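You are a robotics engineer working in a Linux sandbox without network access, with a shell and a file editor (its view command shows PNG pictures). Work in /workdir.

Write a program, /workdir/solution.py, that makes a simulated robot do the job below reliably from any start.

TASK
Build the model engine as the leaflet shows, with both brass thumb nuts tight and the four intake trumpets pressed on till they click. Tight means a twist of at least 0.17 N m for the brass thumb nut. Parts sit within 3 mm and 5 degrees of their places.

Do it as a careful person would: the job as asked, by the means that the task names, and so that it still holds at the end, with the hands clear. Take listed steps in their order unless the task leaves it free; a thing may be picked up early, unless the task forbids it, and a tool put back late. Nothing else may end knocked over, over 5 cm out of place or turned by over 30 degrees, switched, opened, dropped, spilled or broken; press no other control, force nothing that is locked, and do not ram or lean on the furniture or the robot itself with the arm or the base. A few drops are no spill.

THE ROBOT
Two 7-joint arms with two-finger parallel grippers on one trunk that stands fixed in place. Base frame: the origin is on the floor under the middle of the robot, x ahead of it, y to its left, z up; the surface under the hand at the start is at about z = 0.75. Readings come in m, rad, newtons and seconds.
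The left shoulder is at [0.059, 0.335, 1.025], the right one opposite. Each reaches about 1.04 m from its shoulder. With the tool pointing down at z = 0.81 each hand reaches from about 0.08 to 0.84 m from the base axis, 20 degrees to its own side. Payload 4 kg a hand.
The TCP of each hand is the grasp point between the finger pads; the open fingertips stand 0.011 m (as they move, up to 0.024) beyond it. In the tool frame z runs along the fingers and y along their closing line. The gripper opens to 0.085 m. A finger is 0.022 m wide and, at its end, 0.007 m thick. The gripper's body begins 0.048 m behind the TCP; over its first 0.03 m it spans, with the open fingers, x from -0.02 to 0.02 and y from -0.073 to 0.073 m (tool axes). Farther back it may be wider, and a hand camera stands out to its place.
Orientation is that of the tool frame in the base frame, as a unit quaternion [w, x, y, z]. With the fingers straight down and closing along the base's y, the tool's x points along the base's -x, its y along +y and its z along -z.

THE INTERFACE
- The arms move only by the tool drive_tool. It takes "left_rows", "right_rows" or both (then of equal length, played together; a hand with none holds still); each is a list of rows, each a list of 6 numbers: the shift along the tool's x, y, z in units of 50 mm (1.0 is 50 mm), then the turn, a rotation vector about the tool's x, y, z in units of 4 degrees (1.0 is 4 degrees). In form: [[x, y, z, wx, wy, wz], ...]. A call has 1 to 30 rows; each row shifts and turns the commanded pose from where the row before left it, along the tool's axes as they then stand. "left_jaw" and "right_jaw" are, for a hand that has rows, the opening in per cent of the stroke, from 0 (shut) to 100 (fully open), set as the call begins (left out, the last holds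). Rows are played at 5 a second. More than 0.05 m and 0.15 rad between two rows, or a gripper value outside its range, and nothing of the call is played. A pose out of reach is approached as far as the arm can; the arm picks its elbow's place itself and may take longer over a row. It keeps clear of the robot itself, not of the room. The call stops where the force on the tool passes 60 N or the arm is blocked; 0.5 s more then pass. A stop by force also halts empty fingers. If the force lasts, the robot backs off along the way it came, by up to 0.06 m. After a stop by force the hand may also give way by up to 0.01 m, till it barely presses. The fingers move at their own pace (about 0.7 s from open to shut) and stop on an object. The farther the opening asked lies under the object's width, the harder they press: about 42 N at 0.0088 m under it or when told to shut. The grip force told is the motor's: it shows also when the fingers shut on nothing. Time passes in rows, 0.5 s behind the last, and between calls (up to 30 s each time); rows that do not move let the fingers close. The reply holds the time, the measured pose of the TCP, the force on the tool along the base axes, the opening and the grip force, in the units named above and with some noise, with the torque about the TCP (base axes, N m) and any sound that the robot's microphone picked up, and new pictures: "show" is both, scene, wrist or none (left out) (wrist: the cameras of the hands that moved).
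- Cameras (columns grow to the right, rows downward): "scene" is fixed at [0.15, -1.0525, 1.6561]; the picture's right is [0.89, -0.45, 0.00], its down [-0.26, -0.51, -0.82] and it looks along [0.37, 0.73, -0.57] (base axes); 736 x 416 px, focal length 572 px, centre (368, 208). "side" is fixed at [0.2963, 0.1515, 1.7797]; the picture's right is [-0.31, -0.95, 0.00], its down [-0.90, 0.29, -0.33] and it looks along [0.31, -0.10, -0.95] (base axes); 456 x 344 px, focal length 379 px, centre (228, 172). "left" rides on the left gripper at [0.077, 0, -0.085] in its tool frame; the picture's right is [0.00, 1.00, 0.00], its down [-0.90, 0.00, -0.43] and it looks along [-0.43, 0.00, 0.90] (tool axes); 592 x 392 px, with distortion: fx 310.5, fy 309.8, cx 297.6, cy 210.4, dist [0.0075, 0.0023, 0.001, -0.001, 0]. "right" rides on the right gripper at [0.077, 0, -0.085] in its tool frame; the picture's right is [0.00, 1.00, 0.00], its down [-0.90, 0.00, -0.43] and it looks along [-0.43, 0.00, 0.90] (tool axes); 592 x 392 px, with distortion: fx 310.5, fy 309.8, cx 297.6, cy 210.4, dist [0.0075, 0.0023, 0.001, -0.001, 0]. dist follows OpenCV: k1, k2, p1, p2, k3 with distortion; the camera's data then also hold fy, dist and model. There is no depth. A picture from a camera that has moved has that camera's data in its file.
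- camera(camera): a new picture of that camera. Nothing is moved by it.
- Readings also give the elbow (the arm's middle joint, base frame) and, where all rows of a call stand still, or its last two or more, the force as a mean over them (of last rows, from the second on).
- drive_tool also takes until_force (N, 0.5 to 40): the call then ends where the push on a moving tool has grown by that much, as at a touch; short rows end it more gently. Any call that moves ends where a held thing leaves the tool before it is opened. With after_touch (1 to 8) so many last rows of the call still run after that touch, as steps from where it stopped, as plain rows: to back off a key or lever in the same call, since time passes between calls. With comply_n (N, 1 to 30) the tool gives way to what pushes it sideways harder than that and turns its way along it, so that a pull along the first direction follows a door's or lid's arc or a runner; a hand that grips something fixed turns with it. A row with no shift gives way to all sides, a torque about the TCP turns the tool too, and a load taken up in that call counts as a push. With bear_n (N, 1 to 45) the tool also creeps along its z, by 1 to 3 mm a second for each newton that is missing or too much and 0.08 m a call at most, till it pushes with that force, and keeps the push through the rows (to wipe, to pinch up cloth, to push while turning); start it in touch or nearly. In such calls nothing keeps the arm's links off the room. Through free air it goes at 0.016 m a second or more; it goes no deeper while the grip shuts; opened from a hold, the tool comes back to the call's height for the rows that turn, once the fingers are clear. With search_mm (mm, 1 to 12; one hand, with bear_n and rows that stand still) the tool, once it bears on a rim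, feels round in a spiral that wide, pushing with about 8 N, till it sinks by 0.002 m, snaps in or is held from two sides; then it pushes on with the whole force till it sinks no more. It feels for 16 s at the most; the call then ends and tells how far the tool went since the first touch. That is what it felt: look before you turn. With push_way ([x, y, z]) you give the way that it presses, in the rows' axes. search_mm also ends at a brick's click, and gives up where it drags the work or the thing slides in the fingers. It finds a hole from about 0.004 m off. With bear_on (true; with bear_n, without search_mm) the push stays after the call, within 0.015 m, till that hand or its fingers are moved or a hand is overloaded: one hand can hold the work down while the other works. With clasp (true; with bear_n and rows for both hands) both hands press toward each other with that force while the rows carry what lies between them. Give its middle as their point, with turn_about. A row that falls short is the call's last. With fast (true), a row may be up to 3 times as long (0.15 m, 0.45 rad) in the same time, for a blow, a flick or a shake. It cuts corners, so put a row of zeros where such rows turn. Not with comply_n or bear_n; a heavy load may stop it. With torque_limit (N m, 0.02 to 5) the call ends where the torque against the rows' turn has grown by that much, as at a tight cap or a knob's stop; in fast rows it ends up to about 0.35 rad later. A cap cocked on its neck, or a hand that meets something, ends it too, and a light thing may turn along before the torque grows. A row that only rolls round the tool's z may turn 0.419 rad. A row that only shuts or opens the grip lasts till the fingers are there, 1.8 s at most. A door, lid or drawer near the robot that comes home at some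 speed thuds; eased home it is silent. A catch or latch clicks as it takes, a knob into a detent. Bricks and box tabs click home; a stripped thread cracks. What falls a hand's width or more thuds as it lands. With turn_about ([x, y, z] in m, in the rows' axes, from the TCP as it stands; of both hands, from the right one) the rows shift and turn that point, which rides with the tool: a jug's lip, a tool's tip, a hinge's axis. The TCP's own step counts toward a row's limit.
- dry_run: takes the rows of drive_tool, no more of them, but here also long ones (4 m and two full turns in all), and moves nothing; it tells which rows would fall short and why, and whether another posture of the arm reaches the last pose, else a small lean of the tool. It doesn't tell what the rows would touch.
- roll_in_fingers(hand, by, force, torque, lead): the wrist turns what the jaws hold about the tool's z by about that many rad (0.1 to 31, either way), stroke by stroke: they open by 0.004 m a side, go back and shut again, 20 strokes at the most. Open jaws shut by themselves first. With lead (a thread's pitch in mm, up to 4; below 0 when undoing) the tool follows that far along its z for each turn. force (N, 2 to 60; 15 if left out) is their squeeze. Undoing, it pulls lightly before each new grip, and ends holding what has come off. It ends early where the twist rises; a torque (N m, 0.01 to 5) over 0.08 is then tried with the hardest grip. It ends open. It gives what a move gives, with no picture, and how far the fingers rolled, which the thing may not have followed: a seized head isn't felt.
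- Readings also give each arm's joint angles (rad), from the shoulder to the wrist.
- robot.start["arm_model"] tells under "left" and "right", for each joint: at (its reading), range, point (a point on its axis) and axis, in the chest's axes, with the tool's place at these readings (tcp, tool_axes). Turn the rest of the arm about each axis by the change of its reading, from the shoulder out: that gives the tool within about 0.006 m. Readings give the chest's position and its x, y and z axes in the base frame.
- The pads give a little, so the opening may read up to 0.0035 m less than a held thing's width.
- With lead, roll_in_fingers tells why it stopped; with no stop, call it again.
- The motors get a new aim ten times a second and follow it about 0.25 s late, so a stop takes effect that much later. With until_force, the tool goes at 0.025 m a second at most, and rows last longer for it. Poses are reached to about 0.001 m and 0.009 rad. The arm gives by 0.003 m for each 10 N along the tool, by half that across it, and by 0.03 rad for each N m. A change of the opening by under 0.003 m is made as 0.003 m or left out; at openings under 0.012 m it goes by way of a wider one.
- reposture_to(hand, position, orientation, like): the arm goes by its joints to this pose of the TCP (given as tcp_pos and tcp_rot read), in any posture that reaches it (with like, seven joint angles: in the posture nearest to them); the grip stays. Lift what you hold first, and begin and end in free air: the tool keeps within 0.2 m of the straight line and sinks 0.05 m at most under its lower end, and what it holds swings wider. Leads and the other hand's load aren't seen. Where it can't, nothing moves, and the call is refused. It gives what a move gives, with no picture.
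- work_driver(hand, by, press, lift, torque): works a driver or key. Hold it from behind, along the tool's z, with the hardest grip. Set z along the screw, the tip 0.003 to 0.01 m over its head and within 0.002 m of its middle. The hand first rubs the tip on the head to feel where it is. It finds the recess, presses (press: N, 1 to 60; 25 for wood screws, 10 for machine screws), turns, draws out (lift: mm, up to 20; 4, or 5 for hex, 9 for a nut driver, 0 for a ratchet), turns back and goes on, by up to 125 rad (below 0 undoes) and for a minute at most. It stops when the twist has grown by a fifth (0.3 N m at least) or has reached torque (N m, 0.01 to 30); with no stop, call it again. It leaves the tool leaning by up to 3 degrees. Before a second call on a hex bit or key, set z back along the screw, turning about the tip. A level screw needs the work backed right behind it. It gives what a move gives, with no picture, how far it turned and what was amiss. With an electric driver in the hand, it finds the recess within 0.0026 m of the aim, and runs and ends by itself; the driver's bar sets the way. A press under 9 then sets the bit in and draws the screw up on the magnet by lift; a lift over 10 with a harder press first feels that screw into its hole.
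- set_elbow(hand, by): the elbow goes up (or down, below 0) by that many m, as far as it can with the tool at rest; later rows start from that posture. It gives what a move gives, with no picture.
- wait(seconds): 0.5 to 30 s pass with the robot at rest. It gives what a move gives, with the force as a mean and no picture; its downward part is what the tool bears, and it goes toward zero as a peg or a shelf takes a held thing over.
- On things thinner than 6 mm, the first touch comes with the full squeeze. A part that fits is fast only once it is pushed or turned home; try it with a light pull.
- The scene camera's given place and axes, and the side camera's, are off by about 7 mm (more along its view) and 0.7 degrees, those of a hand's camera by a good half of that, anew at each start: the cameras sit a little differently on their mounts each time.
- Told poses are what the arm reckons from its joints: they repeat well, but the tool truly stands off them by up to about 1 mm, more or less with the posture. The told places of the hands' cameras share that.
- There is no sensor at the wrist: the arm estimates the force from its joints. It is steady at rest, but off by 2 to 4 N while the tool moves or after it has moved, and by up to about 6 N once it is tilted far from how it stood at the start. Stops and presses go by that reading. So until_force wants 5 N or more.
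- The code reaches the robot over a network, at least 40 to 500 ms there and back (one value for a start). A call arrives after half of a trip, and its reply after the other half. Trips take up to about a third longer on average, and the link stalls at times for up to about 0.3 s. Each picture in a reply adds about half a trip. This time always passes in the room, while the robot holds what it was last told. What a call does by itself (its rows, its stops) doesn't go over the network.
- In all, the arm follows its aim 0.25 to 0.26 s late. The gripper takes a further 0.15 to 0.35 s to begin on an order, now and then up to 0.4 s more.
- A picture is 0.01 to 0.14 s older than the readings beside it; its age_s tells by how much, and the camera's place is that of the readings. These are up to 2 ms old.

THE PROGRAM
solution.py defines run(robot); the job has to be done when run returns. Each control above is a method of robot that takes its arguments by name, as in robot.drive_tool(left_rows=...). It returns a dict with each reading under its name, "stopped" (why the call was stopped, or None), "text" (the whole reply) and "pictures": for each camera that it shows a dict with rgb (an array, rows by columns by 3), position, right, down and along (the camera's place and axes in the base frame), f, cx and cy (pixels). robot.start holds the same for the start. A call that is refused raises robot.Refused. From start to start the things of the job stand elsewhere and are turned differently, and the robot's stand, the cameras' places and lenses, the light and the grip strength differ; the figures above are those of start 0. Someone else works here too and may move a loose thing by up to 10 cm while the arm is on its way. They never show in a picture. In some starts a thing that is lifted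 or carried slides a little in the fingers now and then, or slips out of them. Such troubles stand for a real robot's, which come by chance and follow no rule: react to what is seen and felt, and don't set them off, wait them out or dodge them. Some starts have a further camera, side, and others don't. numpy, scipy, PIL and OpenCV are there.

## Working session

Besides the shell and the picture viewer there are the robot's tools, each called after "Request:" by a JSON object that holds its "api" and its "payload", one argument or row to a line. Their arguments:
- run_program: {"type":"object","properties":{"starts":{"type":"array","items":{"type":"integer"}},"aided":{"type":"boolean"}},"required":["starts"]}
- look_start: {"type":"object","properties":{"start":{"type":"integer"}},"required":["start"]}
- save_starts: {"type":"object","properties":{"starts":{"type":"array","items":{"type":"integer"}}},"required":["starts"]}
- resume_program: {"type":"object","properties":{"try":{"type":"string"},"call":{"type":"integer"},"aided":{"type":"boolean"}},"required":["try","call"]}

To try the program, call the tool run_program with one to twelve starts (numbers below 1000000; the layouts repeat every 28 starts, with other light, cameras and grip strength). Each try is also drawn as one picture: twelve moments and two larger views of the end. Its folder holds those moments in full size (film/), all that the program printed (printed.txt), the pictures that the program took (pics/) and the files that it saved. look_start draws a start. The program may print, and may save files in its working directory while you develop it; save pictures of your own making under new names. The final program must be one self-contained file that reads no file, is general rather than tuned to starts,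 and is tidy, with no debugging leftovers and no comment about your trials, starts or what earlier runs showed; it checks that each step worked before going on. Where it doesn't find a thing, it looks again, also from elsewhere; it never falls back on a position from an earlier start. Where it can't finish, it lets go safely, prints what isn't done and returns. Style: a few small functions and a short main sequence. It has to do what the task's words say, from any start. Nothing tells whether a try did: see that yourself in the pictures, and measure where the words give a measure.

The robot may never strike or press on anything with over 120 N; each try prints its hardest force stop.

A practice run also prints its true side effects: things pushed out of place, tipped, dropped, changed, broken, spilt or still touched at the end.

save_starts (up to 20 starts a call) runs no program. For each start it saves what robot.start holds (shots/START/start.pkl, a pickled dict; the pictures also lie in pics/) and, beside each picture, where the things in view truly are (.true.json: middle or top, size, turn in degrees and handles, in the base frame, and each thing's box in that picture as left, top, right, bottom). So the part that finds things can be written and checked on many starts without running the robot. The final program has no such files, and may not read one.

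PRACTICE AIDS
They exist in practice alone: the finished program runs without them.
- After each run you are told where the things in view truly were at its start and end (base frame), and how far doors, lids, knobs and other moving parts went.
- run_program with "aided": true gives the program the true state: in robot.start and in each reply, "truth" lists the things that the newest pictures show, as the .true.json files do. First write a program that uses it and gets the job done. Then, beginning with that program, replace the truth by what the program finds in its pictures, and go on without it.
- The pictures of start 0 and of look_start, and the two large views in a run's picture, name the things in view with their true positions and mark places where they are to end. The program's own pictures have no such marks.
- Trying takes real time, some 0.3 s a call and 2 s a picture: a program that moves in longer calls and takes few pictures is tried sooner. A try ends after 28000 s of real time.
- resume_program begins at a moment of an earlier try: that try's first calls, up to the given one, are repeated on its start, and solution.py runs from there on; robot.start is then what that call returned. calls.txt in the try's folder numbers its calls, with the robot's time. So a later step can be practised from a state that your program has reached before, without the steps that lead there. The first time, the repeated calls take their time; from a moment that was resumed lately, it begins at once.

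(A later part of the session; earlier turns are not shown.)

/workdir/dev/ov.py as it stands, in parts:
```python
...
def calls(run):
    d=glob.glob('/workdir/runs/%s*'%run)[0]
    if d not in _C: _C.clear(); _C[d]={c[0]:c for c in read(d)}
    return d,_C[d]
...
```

```bash
cd /workdir; cat dev/src/2_vision.py; cat dev/log.py dev/drop.py dev/t_p1.py dev/ov.py dev/build.py
```

```text
# ---------------------------------------------------------------- seeing

MOUNT = frame(77, 0, -84.3, pitch=-25.5) @ frame(yaw=90)  # a hand camera in its tool's frame
ON_TABLE = (20, 20, 0.3, 0.05, 0.05, 20)  # how far a fit may shift and turn a thing, per axis


def grain(image):
    """Edge directions as complex numbers of the doubled angle, of length near 1 on a clear edge."""
    shade = cv2.GaussianBlur(np.log(np.float32(image) + 15), (0, 0), 0.8)
    gx, gy = (cv2.Sobel(shade, -1, dx, 1 - dx, scale=1 / 8) for dx in (1, 0))
    xx, yy, xy = (cv2.transform(a * b, np.ones((1, 3))) for a, b in ((gx, gx), (gy, gy), (gx, gy)))
    return (xx - yy + 2j * xy) / (xx + yy + 0.004)


class View:
    """One picture of a hand camera, with the place it was taken from."""

    def __init__(self, picture, hand):
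        self.hand, self.width = hand, hand.width
        self.lens = np.array([[picture["f"], 0, picture["cx"]],
                              [0, picture.get("fy", picture["f"]), picture["cy"]], [0, 0, 1]])
        bent = np.array(picture.get("dist", np.zeros(5)), float)
        self.image = cv2.undistort(np.array(picture["rgb"], np.uint8), self.lens, bent)
        axes = np.c_[picture["right"], picture["down"], picture["along"]]
        self.tool = rigid(Rotation.from_matrix(axes), 1000 * np.array(picture["position"])) @ inv(MOUNT)
        self.blockers = [(gripper_shape(round(self.width - 2)), self.tool)]

    @property
    def camera(self):
        return self.tool @ self.hand.mount

    @cached_property
    def grain(self):
        return grain(self.image)

    def hue(self):
        shade = np.log(np.float32(self.image) + 10)
        return cv2.transform(shade, np.array([[-1, 0, 1], [1, -1, 0], [0, 1, -1], [-1, 0, 1]], float))

    @cached_property
    def tint(self):
        """How grey, red, golden and blue each pixel is beside the wooden table, in per cent."""
        return np.uint8(100 * np.clip((self.hue() - self.hand.wood - (0.1, 0.1, 0.1, 0.42)) / 0.22, 0, 1))

    def pixels(self, points):
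        """Where points of the camera's frame show."""
        return points[..., :2] / np.maximum(points[..., 2:], 1) * self.lens.diagonal()[:2] + self.lens[:2, 2]

    def shows(self, points, others=()):
        """Which points of the base frame lie in the picture with nothing in front of them."""
        spots = self.pixels(moved(inv(self.camera), points))
        seen = ((spots > 6) & (spots < np.subtract(self.image.shape[1::-1], 7))).all(1)
        for shape, pose in [*self.blockers, *others]:
            back = inv(pose)
            seen[seen] = ~shape.hides(moved(back, points[seen]), moved(back, self.camera[:3, 3]))
        return seen

    def edges(self, shape, pose, others=()):
        points, ways = shape.edges(moved(inv(pose), self.camera[:3, 3]))
        seen = self.shows(moved(pose, points), others)
        return points[seen], ways[seen]

    def trace(self, edges, pose):
        """The pixels of model edges and the unit vectors across them."""
        to_camera = inv(self.camera) @ pose
        spots = self.pixels(moved(to_camera, edges[0]))
        along = self.pixels(moved(to_camera, edges[0] + 0.1 * edges[1])) - spots
        return spots, along[:, ::-1] * (1, -1) / (norm(along, axis=1, keepdims=True) + 1e-9)

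    def sample(self, spots, image=None):
        spots = spots.astype(np.float32)
        return np.float32(cv2.remap(self.image if image is None else image, spots[..., 0], spots[..., 1],
                                    cv2.INTER_CUBIC, borderMode=cv2.BORDER_REPLICATE))

    def agreement(self, edges, pose):
        """For each model edge point, how well the picture's edges run along it: -1 to 1."""
        spots, across = self.trace(edges, pose)
        column, row = np.clip(np.rint(spots), 0, np.subtract(self.image.shape[1::-1], 1)).astype(int).T
        return (self.grain[row, column] * (across @ (1, -1j)) ** 2).real

    def miscolour(self, shape, pose, others=()):
        """For each of the model's colour probes in sight, how wrong the picture's tint is: 0 to 1."""
        points, (which, wanted) = moved(pose, shape.probes[:, :3]), shape.probes[:, 3:].T
        tints = self.sample(self.pixels(moved(inv(self.camera), points))[None], self.tint)[0] / 100
        return abs(which.astype(int).choose(tints.T) - wanted)[self.shows(points, others)]

    def measure(self, edges, pose, reach):
        """Pixels from each model edge point to the picture's edge, their weights, and
        how each point's pixel follows a step of the thing."""
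        spots, across = self.trace(edges, pose)
        steps = np.arange(-reach - 1, reach + 1.1, 0.5)
        strip = spots[:, None] + steps[:, None] * across[:, None]
        colour = sum(self.sample(strip + k * across[:, None, ::-1] * (1, -1)) for k in (-1, 0, 1)) / 3
        slope = norm(colour[:, 2:] - colour[:, :-2], axis=2)
        peaks = (slope[:, 1:-1] >= slope[:, :-2]) & (slope[:, 1:-1] > slope[:, 2:])
        liking = peaks * np.sqrt(slope[:, 1:-1]) * np.exp(-(steps[2:-2] / reach) ** 2)
        best, rows = liking.argmax(1), np.arange(len(spots))
        before, peak, after = (slope[rows, best + k] for k in range(3))
        miss = steps[best + 2] + 0.25 * (before - after) / np.minimum(before - 2 * peak + after, -1e-6)
        weight = peaks.any(1) * np.clip((peak - 3) / 17, 0, 1)
        to_camera = inv(self.camera) @ pose
        points, gain = moved(to_camera, edges[0]), across * self.lens.diagonal()[:2]
        pull = np.c_[gain, -(gain * points[:, :2]).sum(1) / points[:, 2]] / points[:, 2:] @ to_camera[:3, :3]
        return np.where(weight > 0, miss, 0), weight, np.c_[pull, np.radians(np.cross(edges[0], pull))]


def solve(miss, weight, slopes, reach, stiffness, drift):
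    """The step that best explains the misses, outliers aside, against a spring to the first guess."""
    step = np.zeros(len(stiffness))
    for _ in range(6):
        trust = weight / (1 + ((miss - slopes @ step) / (0.2 * reach)) ** 2) / 4
        firmness = slopes.T @ (trust[:, None] * slopes) + stiffness
        step = np.linalg.solve(firmness, slopes.T @ (trust * miss) - stiffness @ drift)
    return step


def sightings(shape, pose, views, others=()):
    found = [(view, view.edges(shape, pose, others)) for view in views]
    return [(view, edges) for view, edges in found if len(edges[0]) > 5]


def rating(shape, agreement, miscolour):
    return (agreement + shape.bonus) * np.maximum(1.2 - 1.2 / max(float(shape.probes[:, 4].mean()), 0.5) * miscolour, 0)


def likeness(shape, pose, views, others=()):
    """How well the pictures' edges bear out a thing at this pose: about 0 for not at all, 1 at best."""
    lines = [view.agreement(edges, pose) for view, edges in sightings(shape, pose, views, others)]
    return np.concatenate(lines + [np.zeros(10)]).mean()


def match(shape, pose, views, others=()):
    """The same by edges and colour together, for a thing on the table."""
    wrong = [view.miscolour(shape, pose, others) for view in views]
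    return rating(shape, likeness(shape, pose, views, others), np.concatenate(wrong + [[1]]).mean())


def fit(shape, guess, views, play=ON_TABLE, others=(), axes=None, reaches=(9, 5, 3, 2, 2)):
    """The pose near the guess at which the model's edges lie on the pictures'.
    The play is about the given axes; without them, about the guess's own."""
    pose = guess
    basis = np.kron(np.eye(2), np.eye(3) if axes is None else guess[:3, :3].T @ axes[:3, :3])
    stiffness = basis @ np.diag(np.power(play, -2.0)) @ basis.T
    for turn, reach in enumerate(reaches):
        if turn in (0, 2):
            seen = sightings(shape, pose, views, others)
        if not seen:
            break
        parts = map(np.concatenate, zip(*[view.measure(edges, pose, reach) for view, edges in seen]))
        pose = pose @ nudge(solve(*parts, reach, stiffness, as_step(inv(guess) @ pose)))
    return pose


def best_fit(shape, guesses, views, play, others=(), axes=None):
    """The likeness and pose of the best fit from these guesses, of which the first has a lead."""
    poses = [fit(shape, guess, views, play, others, axes) for guess in guesses]
    scores = np.array([likeness(shape, pose, views, others) for pose in poses])
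    best = np.argmax(scores + 0.12 * (np.arange(len(poses)) == 0))
    return scores[best], poses[best]


def calibrate(views, shape=None, pose=None, reaches=(5, 3, 2, 2)):
    """Fits the cameras' mounts to their hands' own fingers and, if given, to a thing on the table."""
    hands = list({view.hand.name: view.hand for view in views}.values())
    stiffness = np.diag(np.power((20.0, 20, 20, 2, 2, 2) * len(hands) + (20, 20, 0.02, 0.02, 0.02, 20), -2))
    for reach in reaches:
        rows = []
        for view in views:
            marks = pad_edges(view.width).marks
            targets = [((marks[:, :3], marks[:, 3:6]), view.tool, 0)]
            targets += [(edges, pose, 1) for _, edges in sightings(shape, pose, [view])] if shape else []
            for edges, place, is_free in targets:
                miss, weight, slopes = view.measure(edges, place, reach)
                link = inv(view.camera) @ place
                pull, twist = slopes[:, :3] @ link[:3, :3].T, slopes[:, 3:] @ link[:3, :3].T
                twist = twist + np.radians(np.cross(link[:3, 3], pull))
                by_mounts = np.kron([hand is view.hand for hand in hands], np.c_[-pull, -twist])
                rows.append((miss, weight, np.c_[by_mounts, is_free * slopes]))
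        drift = np.concatenate([as_step(inv(MOUNT) @ hand.mount) for hand in hands] + [np.zeros(6)])
        steps = solve(*map(np.concatenate, zip(*rows)), reach, stiffness, drift).reshape(-1, 6)
        for hand, step in zip(hands, steps):
            hand.mount = hand.mount @ nudge(step)
        pose = pose @ nudge(steps[-1]) if shape else None


def find_mount(hand, views):
    """A first calibration from the fingers alone, wherever the camera sits on its mount."""
    pads = [(view, np.split(pad_edges(view.width).marks[::2, :6], 2, axis=1)) for view in views]

    def fitness(mount):
        hand.mount = mount
        return np.mean([view.agreement(edges, view.tool).mean() for view, edges in pads])

    def refined(mount):
        hand.mount = mount
        calibrate(views, reaches=(6, 4, 3, 2, 2))
        return hand.mount

    shifts = product(np.arange(-10, 10.1, 1.25), np.arange(-10, 10.1, 2.5), np.arange(-12, 12.1, 4))
    mounts = sorted((MOUNT @ frame(*shift) for shift in shifts), key=fitness)
    hand.mount = max(map(refined, mounts[-8:]), key=fitness)


def flattened(image, warp, size):
    return cv2.warpPerspective(image, warp, size, flags=cv2.WARP_INVERSE_MAP | cv2.INTER_LINEAR)


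class PlanView:
    """Several views laid over each other at any height, to search a stretch of the table."""
    CELL, LAYER, WAYS, RIM = 1.5, 5, 8, 80

    def __init__(self, views, area, others=()):
        self.views, self.others, self.corner = views, others, np.array(area[::2], float)
        self.size = tuple(int(np.ptp(span) / self.CELL) for span in (area[:2], area[2:]))
        self.layers = {}

    @cached_property
    def masks(self):
        """For each view, a small picture of how much each pixel counts."""
        masks = []
        for view in self.views:
            columns, rows = np.meshgrid(*(np.arange(0, n, 4) for n in view.image.shape[1::-1]))
            rays = np.c_[columns.ravel(), rows.ravel(), np.ones(rows.size)] @ inv(view.lens).T
            fall = np.maximum(-rays @ view.camera[2, :3], 0.01)
            on_table = moved(view.camera, rays * ((view.camera[2, 3] - TABLE) / fall)[:, None])
            free = view.shows(on_table, self.others).reshape(rows.shape)
            steep = (fall / norm(rays, axis=1)).reshape(rows.shape)
            masks.append((cv2.erode(free.astype(np.uint8), np.ones((3, 3))) * steep ** 2).astype(np.float32))
        return masks

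    def layer(self, index):
        """Maps in per cent of what lies at this height: one for each edge direction, then the tints."""
        if index not in self.layers:
            total = np.zeros((*self.size[::-1], 6), np.float32)
            plane = np.array([[self.CELL, 0, self.corner[0]], [0, self.CELL, self.corner[1]],
                              [0, 0, TABLE + index * self.LAYER], [0, 0, 1]])
            for view, mask in zip(self.views, self.masks):
                warp = view.lens @ inv(view.camera)[:3] @ plane
                weight = flattened(mask, np.diag([0.25, 0.25, 1]) @ warp, self.size)
                x, y, w, h = cv2.boundingRect((weight > 0).astype(np.uint8))
                if w > 4 and h > 4:
                    warp = warp @ [[1, 0, x], [0, 1, y], [0, 0, 1]]
                    lines, tint = grain(flattened(view.image, warp, (w, h))), flattened(view.tint, warp, (w, h))
                    maps = np.dstack([100 * lines.real, 100 * lines.imag, tint[..., :3], np.ones((h, w), np.uint8)])
                    total[y:y + h, x:x + w] += maps * weight[y:y + h, x:x + w, None]
            real, imaginary, *tints = np.moveaxis(total[..., :5] / (total[..., 5:] + 0.1), 2, 0)
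            angles = np.arange(self.WAYS, dtype=np.float32) * 2 * np.pi / self.WAYS
            maps = [real * np.cos(angle) + imaginary * np.sin(angle) for angle in angles] + tints
            self.layers[index] = [np.pad(np.rint(one).astype(np.int16), self.RIM) for one in maps]
        return self.layers[index]

    def under(self, point, which):
        """One of the maps, shifted so that each cell holds what lies at this offset from it."""
        x, y = np.rint(point[:2] / self.CELL).astype(int) + self.RIM
        return self.layer(round(point[2] / self.LAYER))[which][y:y + self.size[1], x:x + self.size[0]]

    def search(self, shape, lie, yaws, count):
        """The likeliest poses of a thing that lies so on the table, turned by one of the yaws.
        If those go all round, each place is given both ways round, as the two look much alike."""
        points, ways = shape.edges(moved(inv(lie), 1e4 * Z))
        level = np.flatnonzero((abs(ways @ lie[2, :3]) < 0.5) & (moved(lie, points)[:, 2] > 4))
        level = level[np.linspace(0, len(level) - 1, min(len(level), 90)).astype(int)]
        best, best_yaw = np.zeros(self.size[::-1], np.float32), np.zeros(self.size[::-1])
        for yaw in yaws:
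            pose, (lines, wrong) = frame(yaw=yaw) @ lie, np.zeros((2, *best.shape), np.int16)
            for point, way in zip(moved(pose, points[level]), ways[level] @ pose[:3, :3].T):
                lines += self.under(point, round((heading(way) + 90) * self.WAYS / 180) % self.WAYS)
            for point, (which, wanted) in zip(moved(pose, shape.probes[:, :3]), shape.probes[:, 3:]):
                wrong += abs(self.under(point, self.WAYS + int(which)) - 100 * int(wanted))
            score = rating(shape, lines / np.float32(100 * len(level)), wrong / np.float32(100 * len(shape.probes)))
            best_yaw[score > best] = yaw
            best = np.maximum(best, score)
        peaks = np.argwhere((best > 0) & (best == cv2.dilate(best, np.ones((7, 7)))))
        peaks = peaks[np.argsort(-best[tuple(peaks.T)])[:count]]
        return [frame(*self.corner + self.CELL * peak[::-1], TABLE, best_yaw[tuple(peak)] + flip) @ lie
                for peak in peaks for flip in range(0, max(yaws) + 1, 180)]

    def clutter(self):
        """Points on whatever else is on the table: other kits and the leaning leaflets."""
        def maps(index):
            return [one[self.RIM:-self.RIM, self.RIM:-self.RIM] for one in self.layer(index)[self.WAYS:]]

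        def points(mask, z):
            return np.c_[self.corner + 4 * self.CELL * np.argwhere(mask[::4, ::4])[:, ::-1], np.full(mask[::4, ::4].sum(), z)]

        found, filled = [], True
        for index in range(10):
            filled &= cv2.blur(np.max(maps(index), axis=0), (3, 3)) > 70
            found.append(points(filled, TABLE + index * self.LAYER))
        found = [layer[layer[:, 0] < 770] for layer in found]
        grey, other = maps(0)[0], cv2.blur(np.max(maps(0), axis=0), (41, 21))
        edge = cv2.blur(np.roll(grey, -3, 1) - np.roll(grey, 3, 1), (1, 31))
        feet = points((edge > 45) & (np.roll(other, -22, 1) > 55), TABLE)
        found += [feet[feet[:, 0] > 750] + (0.53 * z, 0, z) for z in range(0, 260, 15)]
        return np.vstack(found)
"""dev logging around the program's functions; use: E=load(); watch(E); E.run(robot)"""
import sys,time,pickle,types,numpy as np,shutil
from rec import *
np.set_printoptions(precision=1,suppress=True,linewidth=220,floatmode='fixed')
def load(f='/workdir/dev/engine.py'):
    E=types.ModuleType('engine'); sys.modules['engine']=E; s=open(f).read(); open('engine_used.py','w').write(s); exec(compile(s,'engine_used.py','exec'),vars(E)); return E
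def A(v): return '['+' '.join('%.1f'%x for x in np.ravel(v))+']'
def watch(E,robot,n=0):
    R=Rec(robot,n); G=types.SimpleNamespace(b=None,lik=[],mat=[],R=R)
    LOG=open('log.txt','w')
    def say(*a): print('%4d %4.0f'%(R.n,R.last['t']),*a,flush=True,file=LOG)
    E.print=lambda *a:say('PRINT',*a)
    def hook(k,kw,r):
        t=r['text']
        if k=='dry_run':
            if 'fall short' in t: say('   dry:',t[t.index('fall short')+11:][:110])
            return
        extra=[l for l in t.split('\n') if not l.startswith(('t:','left_','right_','chest','left joints','right joints','stopped in row','picture'))and l.strip()]
        if extra or (r['stopped'] and 'as much as was asked' not in r['stopped']): say('   TEXT:',str(r['stopped'])[:120],'|',' / '.join(extra)[:260])
    R.hook=hook
    def wrap(o,name,before=None,after=None):
        f=getattr(o,name)
        def g(*a,**k):
            t=time.process_time(); G.lik.clear(); s=before(*a,**k) if before else None
            try: r=f(*a,**k)
            except E.Trouble as e:
                say('   !!',name,e,A(100*np.array(G.lik[-4:])),A(100*np.array(G.mat[-1:]))); raise
            if after: after(s,r,time.process_time()-t,*a,**k)
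            return r
        setattr(o,name,g)
    for nm,L in (('likeness',G.lik),('match',G.mat)):
        def mk(f,L):
            def g(*a,**k): r=f(*a,**k); L.append(r); del L[:-8]; return r
            return g
        setattr(E,nm,mk(getattr(E,nm),L))
    def cp(b,name=''):
        pickle.dump(state(b,E),open('state_%d.pkl'%R.n,'wb'))
    G.cp=cp; G.say=say
    inv,st=np.linalg.inv,E.as_step
    pc=lambda L:'/'.join('%d'%(100*x) for x in L)
    wrap(E.Bench,'locate',after=lambda s,r,t,b,v:(say('LOCATE %.0fs'%t,'engine',b.engine and A(np.r_[b.engine.pose[:2,3],E.heading(b.engine.pose[:3,0])]),dict(E.Counter(p.kind.name[-5:] for p in b.loose))),cp(b)))
    def ch(s,p,t,b,step):
        tilt=lambda T:np.degrees(np.arccos(min(1,-T[2,2])))
        say('PLAN',p.part.kind.name,p.hand.name[0],'cost %.0f'%p.cost,'held' if p.hand.part else 'from %s tilt %.0f'%(A(p.part.pose[:3,3]-(0,0,750)),tilt(p.pick)),'-> '+('stage%d %s'%(p.part.kind.lies.index(p.lie),A(p.goal[:2,3])) if p.lie else 'seat'),'tilt %.0f'%tilt(p.place),'%.1fs'%t,'J56',A(np.degrees(p.hand.joints[4:6])))
    wrap(E.Bench,'choose',before=lambda b,step:cp(b),after=ch)
    wrap(E.Bench,'spot',before=lambda b,p,v:p.pose,after=lambda s,r,t,b,p,v:say('  spot',pc(G.lik),'m',pc(G.mat[-1:]),A(st(inv(s)@p.pose))))
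    wrap(E,'take',after=lambda s,r,t,b,p:p.hand.part and say('  took w %.1f'%p.hand.width))
    wrap(E.Bench,'check_held',before=lambda b,v:v.hand.grip.held,after=lambda s,r,t,b,v:say('  held',pc(G.lik),A(np.r_[(v.hand.grip.held-s)[:3,3],st(v.hand.grip.held@inv(s))[3:]]),'w %.1f'%v.hand.width))
    wrap(E.Bench,'check_engine',before=lambda b,*a:b.engine.pose,after=lambda s,r,t,b,*a:say('  eng',pc(G.lik),A(st(inv(s)@b.engine.pose)[[0,1,2,5]])))
    def low(s,r,t,h,*a,**k):
        b=G.b; w=A((inv(b.engine.pose)@h.pose@h.grip.held)[:3,3]) if h.part and b.engine else ''
        if h.part or r>1.5: say('  lower left %.1f'%r,w,'F',A(h.reply[h.name+'_wrist_force']),'STOP' if h.reply['stopped'] else '')
    wrap(E.Hand,'lower',after=low)
    bf=E.best_fit
    def bf2(*a,**k): G.bf=bf(*a,**k); return G.bf
    E.best_fit=bf2
    wrap(E.Bench,'misfit',after=lambda s,r,t,b,step:say('  SEATED' if r<=1 else '  NOT SEATED','%.1f'%r,step.kind.name,pc(G.lik[-3:]),A(b.perch.off),'%.2f'%G.bf[0]))
    wrap(E,'take_back',after=lambda s,r,t,b,p:say('  TOOK BACK'))
    wrap(E,'press',after=lambda s,r,t,b,p:say('  pressed',p.is_fast))
    wrap(E,'tighten',after=lambda s,r,t,b,p:say('  tightened',p.is_fast))
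    wrap(E,'secure',before=lambda b,*a:cp(b))
    wrap(E,'feed',before=lambda b,*a:cp(b))
    init=E.Bench.__init__
    def ini(b,robot): init(b,robot); G.b=b
    E.Bench.__init__=ini
    return G
def resumed(E,robot,run,n):
    G=watch(E,robot,n); b=E.Bench(G.R); restore(b,pickle.load(open('/workdir/runs/%s/state_%d.pkl'%(run,n),'rb')),E); return G,b
"""aided harness: lets go of parts part way through their first carry to the seat"""
import os
from log import *
def run_drops(robot,scenarios,claim):
    k=0
    while True:
        try: os.makedirs('/workdir/dev/cache/%s_%d'%(claim,k)); break
        except FileExistsError: k+=1
    plan=dict(scenarios[k%len(scenarios)]); E=load(); G=watch(E,robot); G.say('SCENARIO',k,plan); S=types.SimpleNamespace(at=None)
    def truth(name):
        for t in G.R.truth:
            if name in t['name']: G.say('   TRUE',t['name'],np.round(np.array(t['centre'])*1000),t['yaw'],t['tilt'])
    carry,drive,locate=E.Hand.carry,E.Hand.drive,E.Bench.locate
    def carry2(h,*a,**kw):
        key=[n for n in plan if n in h.part.kind.name]
        if key and G.b.perch: S.at=plan.pop(key[0])
        carry(h,*a,**kw)
    def drive2(h,poses,opening=None,**kw):
        if S.at is None: return drive(h,poses,opening,**kw)
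        n=max(1,min(len(poses)-1,int(S.at*len(poses)))); S.at=None; part=h.part
        if n>3: drive(h,poses[:n-3])
        h.part=None; drive(h,poses[max(0,n-3):n+1],h.grip.width+7); h.jaws(h.grip.width-12); h.part=part
        G.say('DROPPED',part.kind.name,'row %d/%d'%(n,len(poses)),'over',A((np.linalg.inv(G.b.engine.pose)@poses[n]@h.grip.held)[:3,3])); S.name=part.kind.name
        drive(h,[h.aim],look=True)
    def locate2(b,v):
        locate(b,v)
        if getattr(S,'name',None):
            for p in b.loose:
                if p.kind.name==S.name: G.say('   FOUND',A(p.pose[:3,3]),'lie',p.kind.lies.index(p.lie))
            for t in S.seen.values():
                if S.name in t['name']: G.say('   TRUE',np.round(np.array(t['centre'])*1000),t['yaw'],t['tilt'])
        S.seen.clear()
    S.seen={}; hook=G.R.hook
    def hook2(k,kw,r):
        hook(k,kw,r)
        for t in r.get('truth') or []: S.seen[t['name'],tuple(np.round(t['centre'],2))]=t
    G.R.hook=hook2; E.Hand.carry,E.Hand.drive,E.Bench.locate=carry2,drive2,locate2
    b=E.Bench(G.R); b.todo=b.todo[:9]+b.todo[11:]+b.todo[9:11]
    for step in list(b.todo):
        if not plan: break
        if not any(n in step.kind.name for n in plan) and step.kind in (E.TRUMPET,E.NUT): b.todo.remove(step); b.todo.append(step); continue
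        if not E.complete(b,step): G.say('FAILED',step.kind.name); break
    E.clear_away(b); G.say('END',plan)
from ov import *
for a in sys.argv[1:]:
    run,n=a.split(':'); b,_=bench_at(run,int(n),int(n)); K=b.todo[0].kind; part=b.parts(K)[0]
    print(a,K.name,(inv(b.engine.pose)@part.pose)[:3,3].round(),'yaw %.0f'%heading((inv(b.engine.pose)@part.pose)[:3,0]),'easiest %.1f'%min(w[0] for w in b.takes([part]))); t=time.process_time()
    for p in pushes(b.hands,part,b.cloud([part])):
        print('   %.0f'%p.cost,p.hand.name,'tilt %.0f'%np.degrees(np.arccos(-p.pick[2,2])),'tips',moved(inv(part.pose)@p.pick,tip_depth(0)*Z).round(),'to',(inv(part.pose)@p.goal)[:3,3].round())
    print('  %.1fs'%(time.process_time()-t))
"""offline: bench and view at a recorded call"""
from tv import *
from rec import *
class FR:
    def __init__(s,start): s.start=start
_C={}
def calls(run):
    d=glob.glob('/workdir/runs/%s*'%run)[0]
    if d not in _C: _C.clear(); _C[d]={c[0]:c for c in read(d)}
    return d,_C[d]
def bench_at(run,n,state=None):
    d,C=calls(run); ns=sorted(int(f.split('_')[-1][:-4]) for f in glob.glob(d+'/state_*.pkl'))
    k=state or max([m for m in ns if m<=n] or ns[:1]); r=unpack(C[n][3]); b=Bench(FR(r)); restore(b,pickle.load(open(d+'/state_%d.pkl'%k,'rb')),E)
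    for h in b.hands: h.view=None; h.note(r)
    return b,([h.view for h in b.hands if h.view]+[None])[0]
def truth(run,n,name): return [t for t in calls(run)[1][n][3].get('truth',[]) if name in t['name']]
def sweep_at(run,n):
    """bench (state at LOCATE call n) and the views of the sweep that ended there"""
    d,C=calls(run); b,_=bench_at(run,n,n); V=[]
    for k in [k for k in sorted(C) if 0<k<=n and len(C[k][3].get('pictures',{}))==2][-6:]:
        r=unpack(C[k][3])
        for h in b.hands: h.note(r); V.append(h.view)
    T={}
    for k in sorted(C):
        if k<=n:
            for t in C[k][3].get('truth',[]) if k>n-12 else []: T[t['name'],tuple(np.round(t['centre'],2))]=t
    return b,V,list(T.values())
import glob,os
_s=''.join(open(f).read() for f in sorted(glob.glob('/workdir/dev/src/*.py')))
if not os.path.exists('/workdir/dev/engine.py') or open('/workdir/dev/engine.py').read()!=_s:
    open('/tmp/engine%d.py'%os.getpid(),'w').write(_s); import shutil; shutil.copy('/tmp/engine%d.py'%os.getpid(),'/workdir/dev/engine.tmp%d'%os.getpid()); os.replace('/workdir/dev/engine.tmp%d'%os.getpid(),'/workdir/dev/engine.py')
```

```bash
cd /workdir/dev; python build.py; time python t_p1.py 036_start117:161 036_start113:202 036_start114:179 036_start116:30 036_start118:53 2>&1 | tail -70
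```

```text
036_start117:161 cylinder head [143.  56.  -0.] yaw -72 easiest 27.9
   70 right tilt 20 tips [-98.  -5.  12.] to [30. -0. -0.]
   68 right tilt 20 tips [-98.  -5.  12.] to [60. -0. -0.]
   69 right tilt 10 tips [-98.  -5.  10.] to [90. -0. -0.]
   42 right tilt 10 tips [-98.  -5.  10.] to [120.  -0.  -0.]
   72 right tilt 10 tips [-98.  -5.  10.] to [150.  -0.  -0.]
   71 right tilt 10 tips [-98.  -5.  10.] to [180.  -0.  -0.]
  0.5s
036_start113:202 camshaft [-70. -53.   6.] yaw 179 easiest 29.8
   44 right tilt 10 tips [-71.  -0.  -2.] to [30. -0. -0.]
   33 right tilt 10 tips [-71.  -0.  -2.] to [60. -0. -0.]
   35 right tilt 20 tips [-71.  -0.  -0.] to [90. -0. -0.]
   36 right tilt 20 tips [-71.  -0.  -0.] to [120.  -0.  -0.]
   38 right tilt 20 tips [-71.  -0.  -0.] to [150.  -0.  -0.]
   40 left tilt 10 tips [-71.  -0.  -2.] to [180.  -0.  -0.]
   50 right tilt 30 tips [71.  0.  1.] to [-30.  -0.   0.]
   73 right tilt 20 tips [71. -0. -0.] to [-60.  -0.   0.]
   74 right tilt 20 tips [71. -0. -0.] to [-90.   0.   0.]
   70 right tilt 20 tips [71. -0. -0.] to [-120.    0.    0.]
   52 right tilt 20 tips [71. -0. -0.] to [-150.    0.    0.]
   52 right tilt 20 tips [71. -0. -0.] to [-180.    0.    0.]
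  4.5s
036_start114:179 cylinder head [26. 93. -0.] yaw -5 easiest 32.9
   39 left tilt 0 tips [-98.  -5.   8.] to [30.  0.  0.]
   34 left tilt 0 tips [-98.  -5.   8.] to [60.  0.  0.]
   36 left tilt 0 tips [-98.  -5.   8.] to [90.  0.  0.]
   9 left tilt 0 tips [-98.  -5.   8.] to [120.   0.   0.]
   12 left tilt 0 tips [-98.  -5.   8.] to [150.   0.   0.]
   15 left tilt 0 tips [-98.  -5.   8.] to [180.   0.   0.]
   34 left tilt 0 tips [98. -5.  8.] to [-30.  -0.  -0.]
   34 left tilt 0 tips [98. -5.  8.] to [-60.  -0.  -0.]
  1.4s
036_start116:30 crankshaft [-7. 65. 13.] yaw 3 easiest 7.7
   36 left tilt 2 tips [-108.   -0.    3.] to [30.  0. -1.]
   38 left tilt 2 tips [-108.   -0.    3.] to [60.  0. -2.]
   18 left tilt 2 tips [-108.   -0.    3.] to [90.  0. -3.]
   17 left tilt 2 tips [-108.   -0.    3.] to [120.   0.  -5.]
   42 left tilt 2 tips [-108.   -0.    3.] to [150.   0.  -6.]
   80 left tilt 10 tips [-108.   -0.    5.] to [180.   0.  -7.]
   13 right tilt 2 tips [108.  -0.   3.] to [-30.  -0.   1.]
   18 right tilt 2 tips [108.  -0.   3.] to [-60.  -0.   2.]
   39 right tilt 2 tips [108.  -0.   3.] to [-90.  -0.   3.]
   17 right tilt 2 tips [108.  -0.   3.] to [-120.   -0.    5.]
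   51 left tilt 10 tips [108.  -0.   5.] to [-150.   -0.    6.]
   53 left tilt 10 tips [108.  -0.   5.] to [-180.   -0.    7.]
  6.2s
036_start118:53 crankshaft [18. 61. 14.] yaw 2 easiest 28.4
   18 left tilt 10 tips [-108.    0.    5.] to [30. -0. -1.]
   19 left tilt 10 tips [-108.    0.    5.] to [60. -0. -2.]
   20 left tilt 10 tips [-108.    0.    5.] to [90. -0. -4.]
   41 left tilt 2 tips [-108.    0.    3.] to [120.  -0.  -5.]
   49 left tilt 2 tips [-108.    0.    3.] to [150.  -0.  -6.]
   50 left tilt 2 tips [-108.    0.    3.] to [180.  -0.  -7.]
   34 right tilt 2 tips [108.   0.   3.] to [-30.   0.   1.]
   36 right tilt 2 tips [108.   0.   3.] to [-60.   0.   2.]
   18 right tilt 10 tips [108.   0.   5.] to [-90.   0.   4.]
   19 right tilt 10 tips [108.   0.   5.] to [-120.    0.    5.]
   40 left tilt 10 tips [108.   0.   5.] to [-150.    0.    6.]
   56 left tilt 10 tips [108.   0.   5.] to [-180.    0.    7.]
  6.2s
real	0m21.645s
user	0m21.453s
sys	0m0.174s
```

```bash
cd /workdir; for s in 113 114 116 117 118; do echo "== $s"; grep -n 'DROPPED\|FOUND\|TRUE\|!! come\|PRINT\|FAILED\|END' runs/036_start$s*/log.txt | tail -12 | cut -c1-170; done; cat dev/pics.py; cat dev/rec.py
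```

```text
== 113
50:  85  207    TRUE [599.0 299.0 764.0] -89.0 0
51:  85  207    TRUE [422.0  84.0 764.0] 61.0 0
52:  85  207    TRUE [422.0  84.0 819.0] 61.0 0
53:  85  207    TRUE [404.0  90.0 761.0] 69.0 85
121: 191  414 DROPPED camshaft row 7/14 over [-36.1 -74.5 164.9]
122: 192  415 PRINT Trouble: the camshaft slipped out of the fingers
124: 200  432    FOUND [540.8 191.2 756.0] lie 0
125: 200  432    TRUE [481.0 194.0 757.0] 151.0 0
126: 200  432    TRUE [485.0 202.0 812.0] 151.0 0
127: 200  432    TRUE [493.0 194.0 912.0] 144.0 1
128: 200  432    TRUE [541.0 191.0 756.0] 89.0 135
139: 209  474 PRINT Trouble: the hand met something on its way to the camshaft
== 114
40:  64  176    TRUE [471.0 205.0 819.0] -16.0 1
41:  64  176    TRUE [478.0 159.0 902.0] -17.0 1
42:  64  176    TRUE [484.0 163.0 761.0] -122.0 85
43:  64  176    TRUE [581.0 225.0 761.0] 104.0 86
104: 168  414 DROPPED cylinder head row 9/12 over [0.2 55.0 162.0]
105: 169  416 PRINT Trouble: the cylinder head slipped out of the fingers
107: 177  436    FOUND [534.7 -63.3 749.5] lie 0
108: 177  436    TRUE [ 581.0 -206.0  767.0] -86.0 0
109: 177  436    TRUE [ 581.0 -206.0  821.0] -86.0 0
110: 177  436    TRUE [ 547.0 -109.0  892.0] -105.0 0
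111: 177  436    TRUE [526.0 -57.0 767.0] -129.0 0
118: 184  483 PRINT Trouble: the hand met something on its way to the cylinder head
== 116
13:  28   84    TRUE [661.0  16.0 917.0] -89.0 11
14:  28   84    TRUE [661.0  26.0 764.0] -87.0 95
21:  35  134 PRINT Trouble: the hand met something on its way to the crankshaft
24:  53  179    FOUND [660.2 26.4 764.1] lie 0
25:  53  179    TRUE [661.0  26.0 764.0] -87.0 95
30:  58  221 PRINT Trouble: the hand met something on its way to the crankshaft
32:  75  258    FOUND [660.1 26.7 764.4] lie 0
33:  75  258    TRUE [661.0  26.0 764.0] -87.0 95
38:  80  299 PRINT Trouble: the hand met something on its way to the crankshaft
40: 105  354    FOUND [660.3 26.3 763.8] lie 0
41: 105  354    TRUE [661.0  26.0 764.0] -87.0 95
46: 110  396 PRINT Trouble: the hand met something on its way to the crankshaft
== 117
110: 187  502 PRINT Trouble: the hand met something on its way to the cylinder head
112: 204  596    FOUND [677.3 -258.9 749.5] lie 0
113: 204  596    TRUE [ 672.0 -249.0  767.0] -155.0 0
118: 209  640 PRINT Trouble: the hand met something on its way to the cylinder head
120: 234  702    FOUND [677.5 -258.9 749.5] lie 0
121: 234  702    TRUE [ 672.0 -249.0  767.0] -155.0 0
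126: 239  747 PRINT Trouble: the hand met something on its way to the cylinder head
128: 264  811    FOUND [677.5 -258.8 749.6] lie 0
129: 264  811    TRUE [ 672.0 -249.0  767.0] -155.0 0
134: 269  855 PRINT Trouble: the hand met something on its way to the cylinder head
135: 269  855 FAILED cylinder head
136: 273  864 END {'cover': 0.7, 'trumpet': 0.8}
== 118
16:  51  157    FOUND [656.9 2.2 763.8] lie 0
17:  51  157    TRUE [717.0  -3.0 779.0] -89.0 23
18:  51  157    TRUE [698.0  -3.0 830.0] -89.0 23
19:  51  157    TRUE [699.0  -3.0 889.0] -89.0 23
20:  51  157    TRUE [657.0   1.0 764.0] -88.0 126
27:  58  211 PRINT Trouble: the hand met something on its way to the crankshaft
29:  75  247    FOUND [656.9 2.1 763.8] lie 0
30:  75  247    TRUE [657.0   1.0 764.0] -88.0 126
35:  80  288 PRINT Trouble: the hand met something on its way to the crankshaft
37: 105  337    FOUND [657.1 2.1 763.6] lie 0
38: 105  337    TRUE [657.0   1.0 764.0] -88.0 125
43: 110  378 PRINT Trouble: the hand met something on its way to the crankshaft
"""pics.py cols run:call ... -> view/a.png"""
from ov import *
T=[]
for a in sys.argv[2:]:
    run,n=a.split(':'); r=unpack(calls(run)[1][int(n)][3])
    for k,p in r['pictures'].items():
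        im=p['rgb'].copy(); cv2.putText(im,a[4:]+k[0],(3,16),0,.55,(255,255,0),2); T.append(im)
c=int(sys.argv[1]); T+=[T[0]*0]*(-len(T)%c)
cv2.imwrite('/workdir/view/a.png',np.vstack([np.hstack(T[i:i+c]) for i in range(0,len(T),c)])[...,::-1])
"""dev recorder: wraps the robot, keeps every call and reply (pictures as png)"""
import pickle,cv2,numpy as np,time
def pack(r):
    r=dict(r); r['pictures']={k:{**p,'rgb':cv2.imencode('.png',p['rgb'],[cv2.IMWRITE_PNG_COMPRESSION,1])[1].tobytes()} for k,p in (r.get('pictures') or {}).items() if k in('left','right')}; return r
def unpack(r):
    r=dict(r); r['pictures']={k:{**p,'rgb':cv2.imdecode(np.frombuffer(p['rgb'],np.uint8),1)} for k,p in r['pictures'].items()}; return r
class Rec:
    def __init__(s,robot,n=0):
        s.r=robot; s.start=robot.start; s.Refused=robot.Refused; s.n=n; s.f=open('calls.pkl','wb'); pickle.dump((n,'start',{},pack(robot.start)),s.f); s.last=robot.start; s.truth={}; s.hook=None
    def __getattr__(s,k):
        def call(**kw):
            r=getattr(s.r,k)(**kw); s.n+=1; pickle.dump((s.n,k,kw,pack(r)),s.f); s.f.flush()
            if k!='dry_run': s.last=r
            if r.get('truth'): s.truth=r['truth']
            if s.hook: s.hook(k,kw,r)
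            return r
        return call
def read(d):
    out=[]
    with open(d+'/calls.pkl','rb') as f:
        while True:
            try: out.append(pickle.load(f))
            except (EOFError,pickle.UnpicklingError): return out
def state(b,E):
    P=lambda p:p and (p.kind.name,p.pose,p.kind.lies.index(p.lie))
    return dict(v=3,perch=b.perch and (b.hands.index(b.perch.hand),None,b.perch.tool,b.perch.is_fast),todo=[E.STEPS.index(s) for s in b.todo],engine=P(b.engine),loose=[P(p) for p in b.loose],clutter=b.clutter.astype(np.float32),
      hands=[dict(mount=h.mount,wood=h.wood,skew=h.skew,aim=h.aim,grip=h.grip and (h.grip.held,h.grip.width,h.grip.final,h.grip.cost,h.grip.spare),part=P(h.part)) for h in b.hands])
def restore(b,S,E):
    K={s.kind.name:s.kind for s in E.STEPS}; K['crankcase']=K['engine']=b.built; K[E.REST.name]=E.REST
    def P(p):
        if not p: return None
        k=K[p[0]]; return E.Part(k,k.lies[p[2]] if S.get('v')==3 else min(k.lies,key=lambda l:abs(l.pose[2,3]+750-p[1][2,3])+30*abs(l.pose[2,2]-p[1][2,2])),p[1])
    b.todo=[E.STEPS[i] for i in S.get('todo',range(9,15))]; b.built.shape=E.crankcase()
    for s in E.STEPS:
        if s not in b.todo: b.built.shape=b.built.shape.joined(s.kind.shape,s.seat)
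    b.engine=P(S['engine']); b.loose=[P(p) for p in S['loose']]; b.clutter=S['clutter']; b.is_known=True
    b.perch=S.get('perch') and E.Perch(b.hands[S['perch'][0]],E.Part(b.todo[0].kind,b.todo[0].kind.lies[0],E.frame(460,0,750)@b.todo[0].kind.lies[0].pose),*S['perch'][2:])
    for h,d in zip(b.hands,S['hands']):
        vars(h).update(d); h.wood=h.wood[[0,1,2,0]]; h.part=P(d['part']); h.grip=d.get('grip') and E.Grip(*d['grip']); h.note({**b.robot.start,'pictures':{}})
```

```bash
cd /workdir/dev; python - <<'E'
from ov import *
for run,n in (('036_start117',161),('036_start113',202),('036_start114',179),('036_start116',30),('036_start118',53)):
    C=calls(run)[1]; print(run,[(k,len(C[k][3]['pictures'])) for k in sorted(C) if n-8<=k<=n+10 and C[k][3].get('pictures')])
E
sed -n '/DROPPED cylinder head/,+22p' ../runs/036_start117/log.txt | cut -c1-200; sed -n '/DROPPED camshaft/,+22p' ../runs/036_start113/log.txt | cut -c1-200
```

```text
036_start117 [(154, 2), (155, 2), (156, 2), (157, 2), (158, 2), (159, 2), (161, 1), (163, 1), (169, 2), (170, 2), (171, 2)]
036_start113 [(195, 2), (196, 2), (197, 2), (198, 2), (199, 2), (200, 2), (202, 1), (204, 1)]
036_start114 [(172, 2), (173, 2), (174, 2), (175, 2), (176, 2), (177, 2), (179, 1), (182, 1), (188, 2), (189, 2)]
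036_start116 [(23, 2), (24, 2), (25, 2), (26, 2), (27, 2), (28, 2), (30, 1), (33, 1), (40, 2)]
036_start118 [(46, 2), (47, 2), (48, 2), (49, 2), (50, 2), (51, 2), (53, 1), (56, 1), (62, 2), (63, 2)]
 149  357 DROPPED cylinder head row 19/32 over [114.0 -6.0 153.5]
 150  358 PRINT Trouble: the cylinder head slipped out of the fingers
 159  379 LOCATE 24s engine [603.6 -124.5 -82.9] {'cover': 1, ' head': 1, ' rest': 1, 'shaft': 1, 'b nut': 2, 'umpet': 4}
 159  379    FOUND [677.2 -258.9 749.6] lie 0
 159  379    TRUE [ 728.0 -402.0  767.0] 83.0 0
 159  379    TRUE [ 728.0 -403.0  822.0] 83.0 0
 159  379    TRUE [ 632.0 -269.0  915.0] -180.0 1
 159  379    TRUE [ 672.0 -249.0  767.0] -155.0 0
 161  411   eng 73 [-0.3 0.6 -0.0 -0.2]
 161  411   NOT SEATED inf cylinder head 24/25/20 [0.2 -0.2 -3.2 0.1 1.0 0.1] 0.25
 162  411 PLAN cylinder head r cost 32 from [677.2 -258.9 -0.4] tilt 10 -> seat tilt 10 0.7s J56 [36.9 76.6]
 163  417   spot 52/52/35/35/22/22/19/19 m 9 [-0.3 -0.1 -0.1 0.0 0.0 -0.1]
 165  421   lower left 9.1  F [-0.2 -0.1 1.9] STOP
 165  421    !! take the hand met something on its way to the cylinder head [] [9.4]
 165  421 PRINT Trouble: the hand met something on its way to the cylinder head
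 182  459 LOCATE 43s engine [603.7 -124.4 -82.9] {'cover': 1, ' head': 1, ' rest': 1, 'shaft': 1, 'b nut': 2, 'umpet': 4}
 182  459    FOUND [677.4 -258.9 749.5] lie 0
 182  459    TRUE [ 672.0 -249.0  767.0] -155.0 0
 184  492 PLAN cylinder head r cost 40 from [677.4 -258.9 -0.5] tilt 0 -> seat tilt 0 0.8s J56 [45.4 87.1]
 185  498   spot 52/52/39/39/26/26/19/19 m 9 [0.0 -0.1 0.1 0.0 0.0 0.1]
 187  502   lower left 8.1  F [0.4 0.0 2.7] STOP
 187  502    !! take the hand met something on its way to the cylinder head [] [9.6]
 187  502 PRINT Trouble: the hand met something on its way to the cylinder head
 191  414 DROPPED camshaft row 7/14 over [-36.1 -74.5 164.9]
 192  415 PRINT Trouble: the camshaft slipped out of the fingers
 200  432 LOCATE 24s engine [595.0 120.3 -90.0] {'cover': 1, ' rest': 1, 'b nut': 2, 'shaft': 1, 'umpet': 4}
 200  432    FOUND [540.8 191.2 756.0] lie 0
 200  432    TRUE [481.0 194.0 757.0] 151.0 0
 200  432    TRUE [485.0 202.0 812.0] 151.0 0
 200  432    TRUE [493.0 194.0 912.0] 144.0 1
 200  432    TRUE [541.0 191.0 756.0] 89.0 135
 202  463   eng 50 [-1.0 -0.9 -0.1 -0.1]
 202  463   NOT SEATED inf camshaft 5/2/1 [-0.4 -0.3 -1.2 0.0 -0.7 0.0] 0.02
 203  463 PLAN camshaft l cost 44 from [540.8 191.2 6.0] tilt 0 -> seat tilt 0 2.0s J56 [35.4 74.5]
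 204  469   spot 7/7/8/8/6/6/2/2 m 26 [0.6 1.6 0.1 -0.0 -0.0 -0.7]
 206  472    TEXT: stopped in row 1 (left hand): the force on the tool passed its limit at 79 N (the readings are from after the stop); the | stops so far: 1, the hardest at 79 N
 207  472    TEXT: None | stops so far: 1, the hardest at 79 N
 208  473    TEXT: stopped in row 1 (left hand): the force on the tool passed its limit at 68 N (the readings are from after the stop); the | stops so far: 2, the hardest at 79 N
 209  474    TEXT: stopped in row 2 (left hand): the force on the tool changed by as much as was asked; the commanded pose now lies on the  | stops so far: 2, the hardest at 79 N
 209  474   lower left 61.4  F [-3.4 2.0 3.6] STOP
 209  474    !! take the hand met something on its way to the camshaft [] [26.9]
 209  474 PRINT Trouble: the hand met something on its way to the camshaft
 210  476    TEXT: None | stops so far: 2, the hardest at 79 N
 211  477    TEXT: None | stops so far: 2, the hardest at 79 N
 212  478    TEXT: None | stops so far: 2, the hardest at 79 N
 213  482    TEXT: None | stops so far: 2, the hardest at 79 N
```

```bash
cd /workdir/dev; python pics.py 3 036_start117:163 036_start113:204 036_start114:182 036_start116:33 036_start118:56 036_start117:161
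```

```text
(no output)
```

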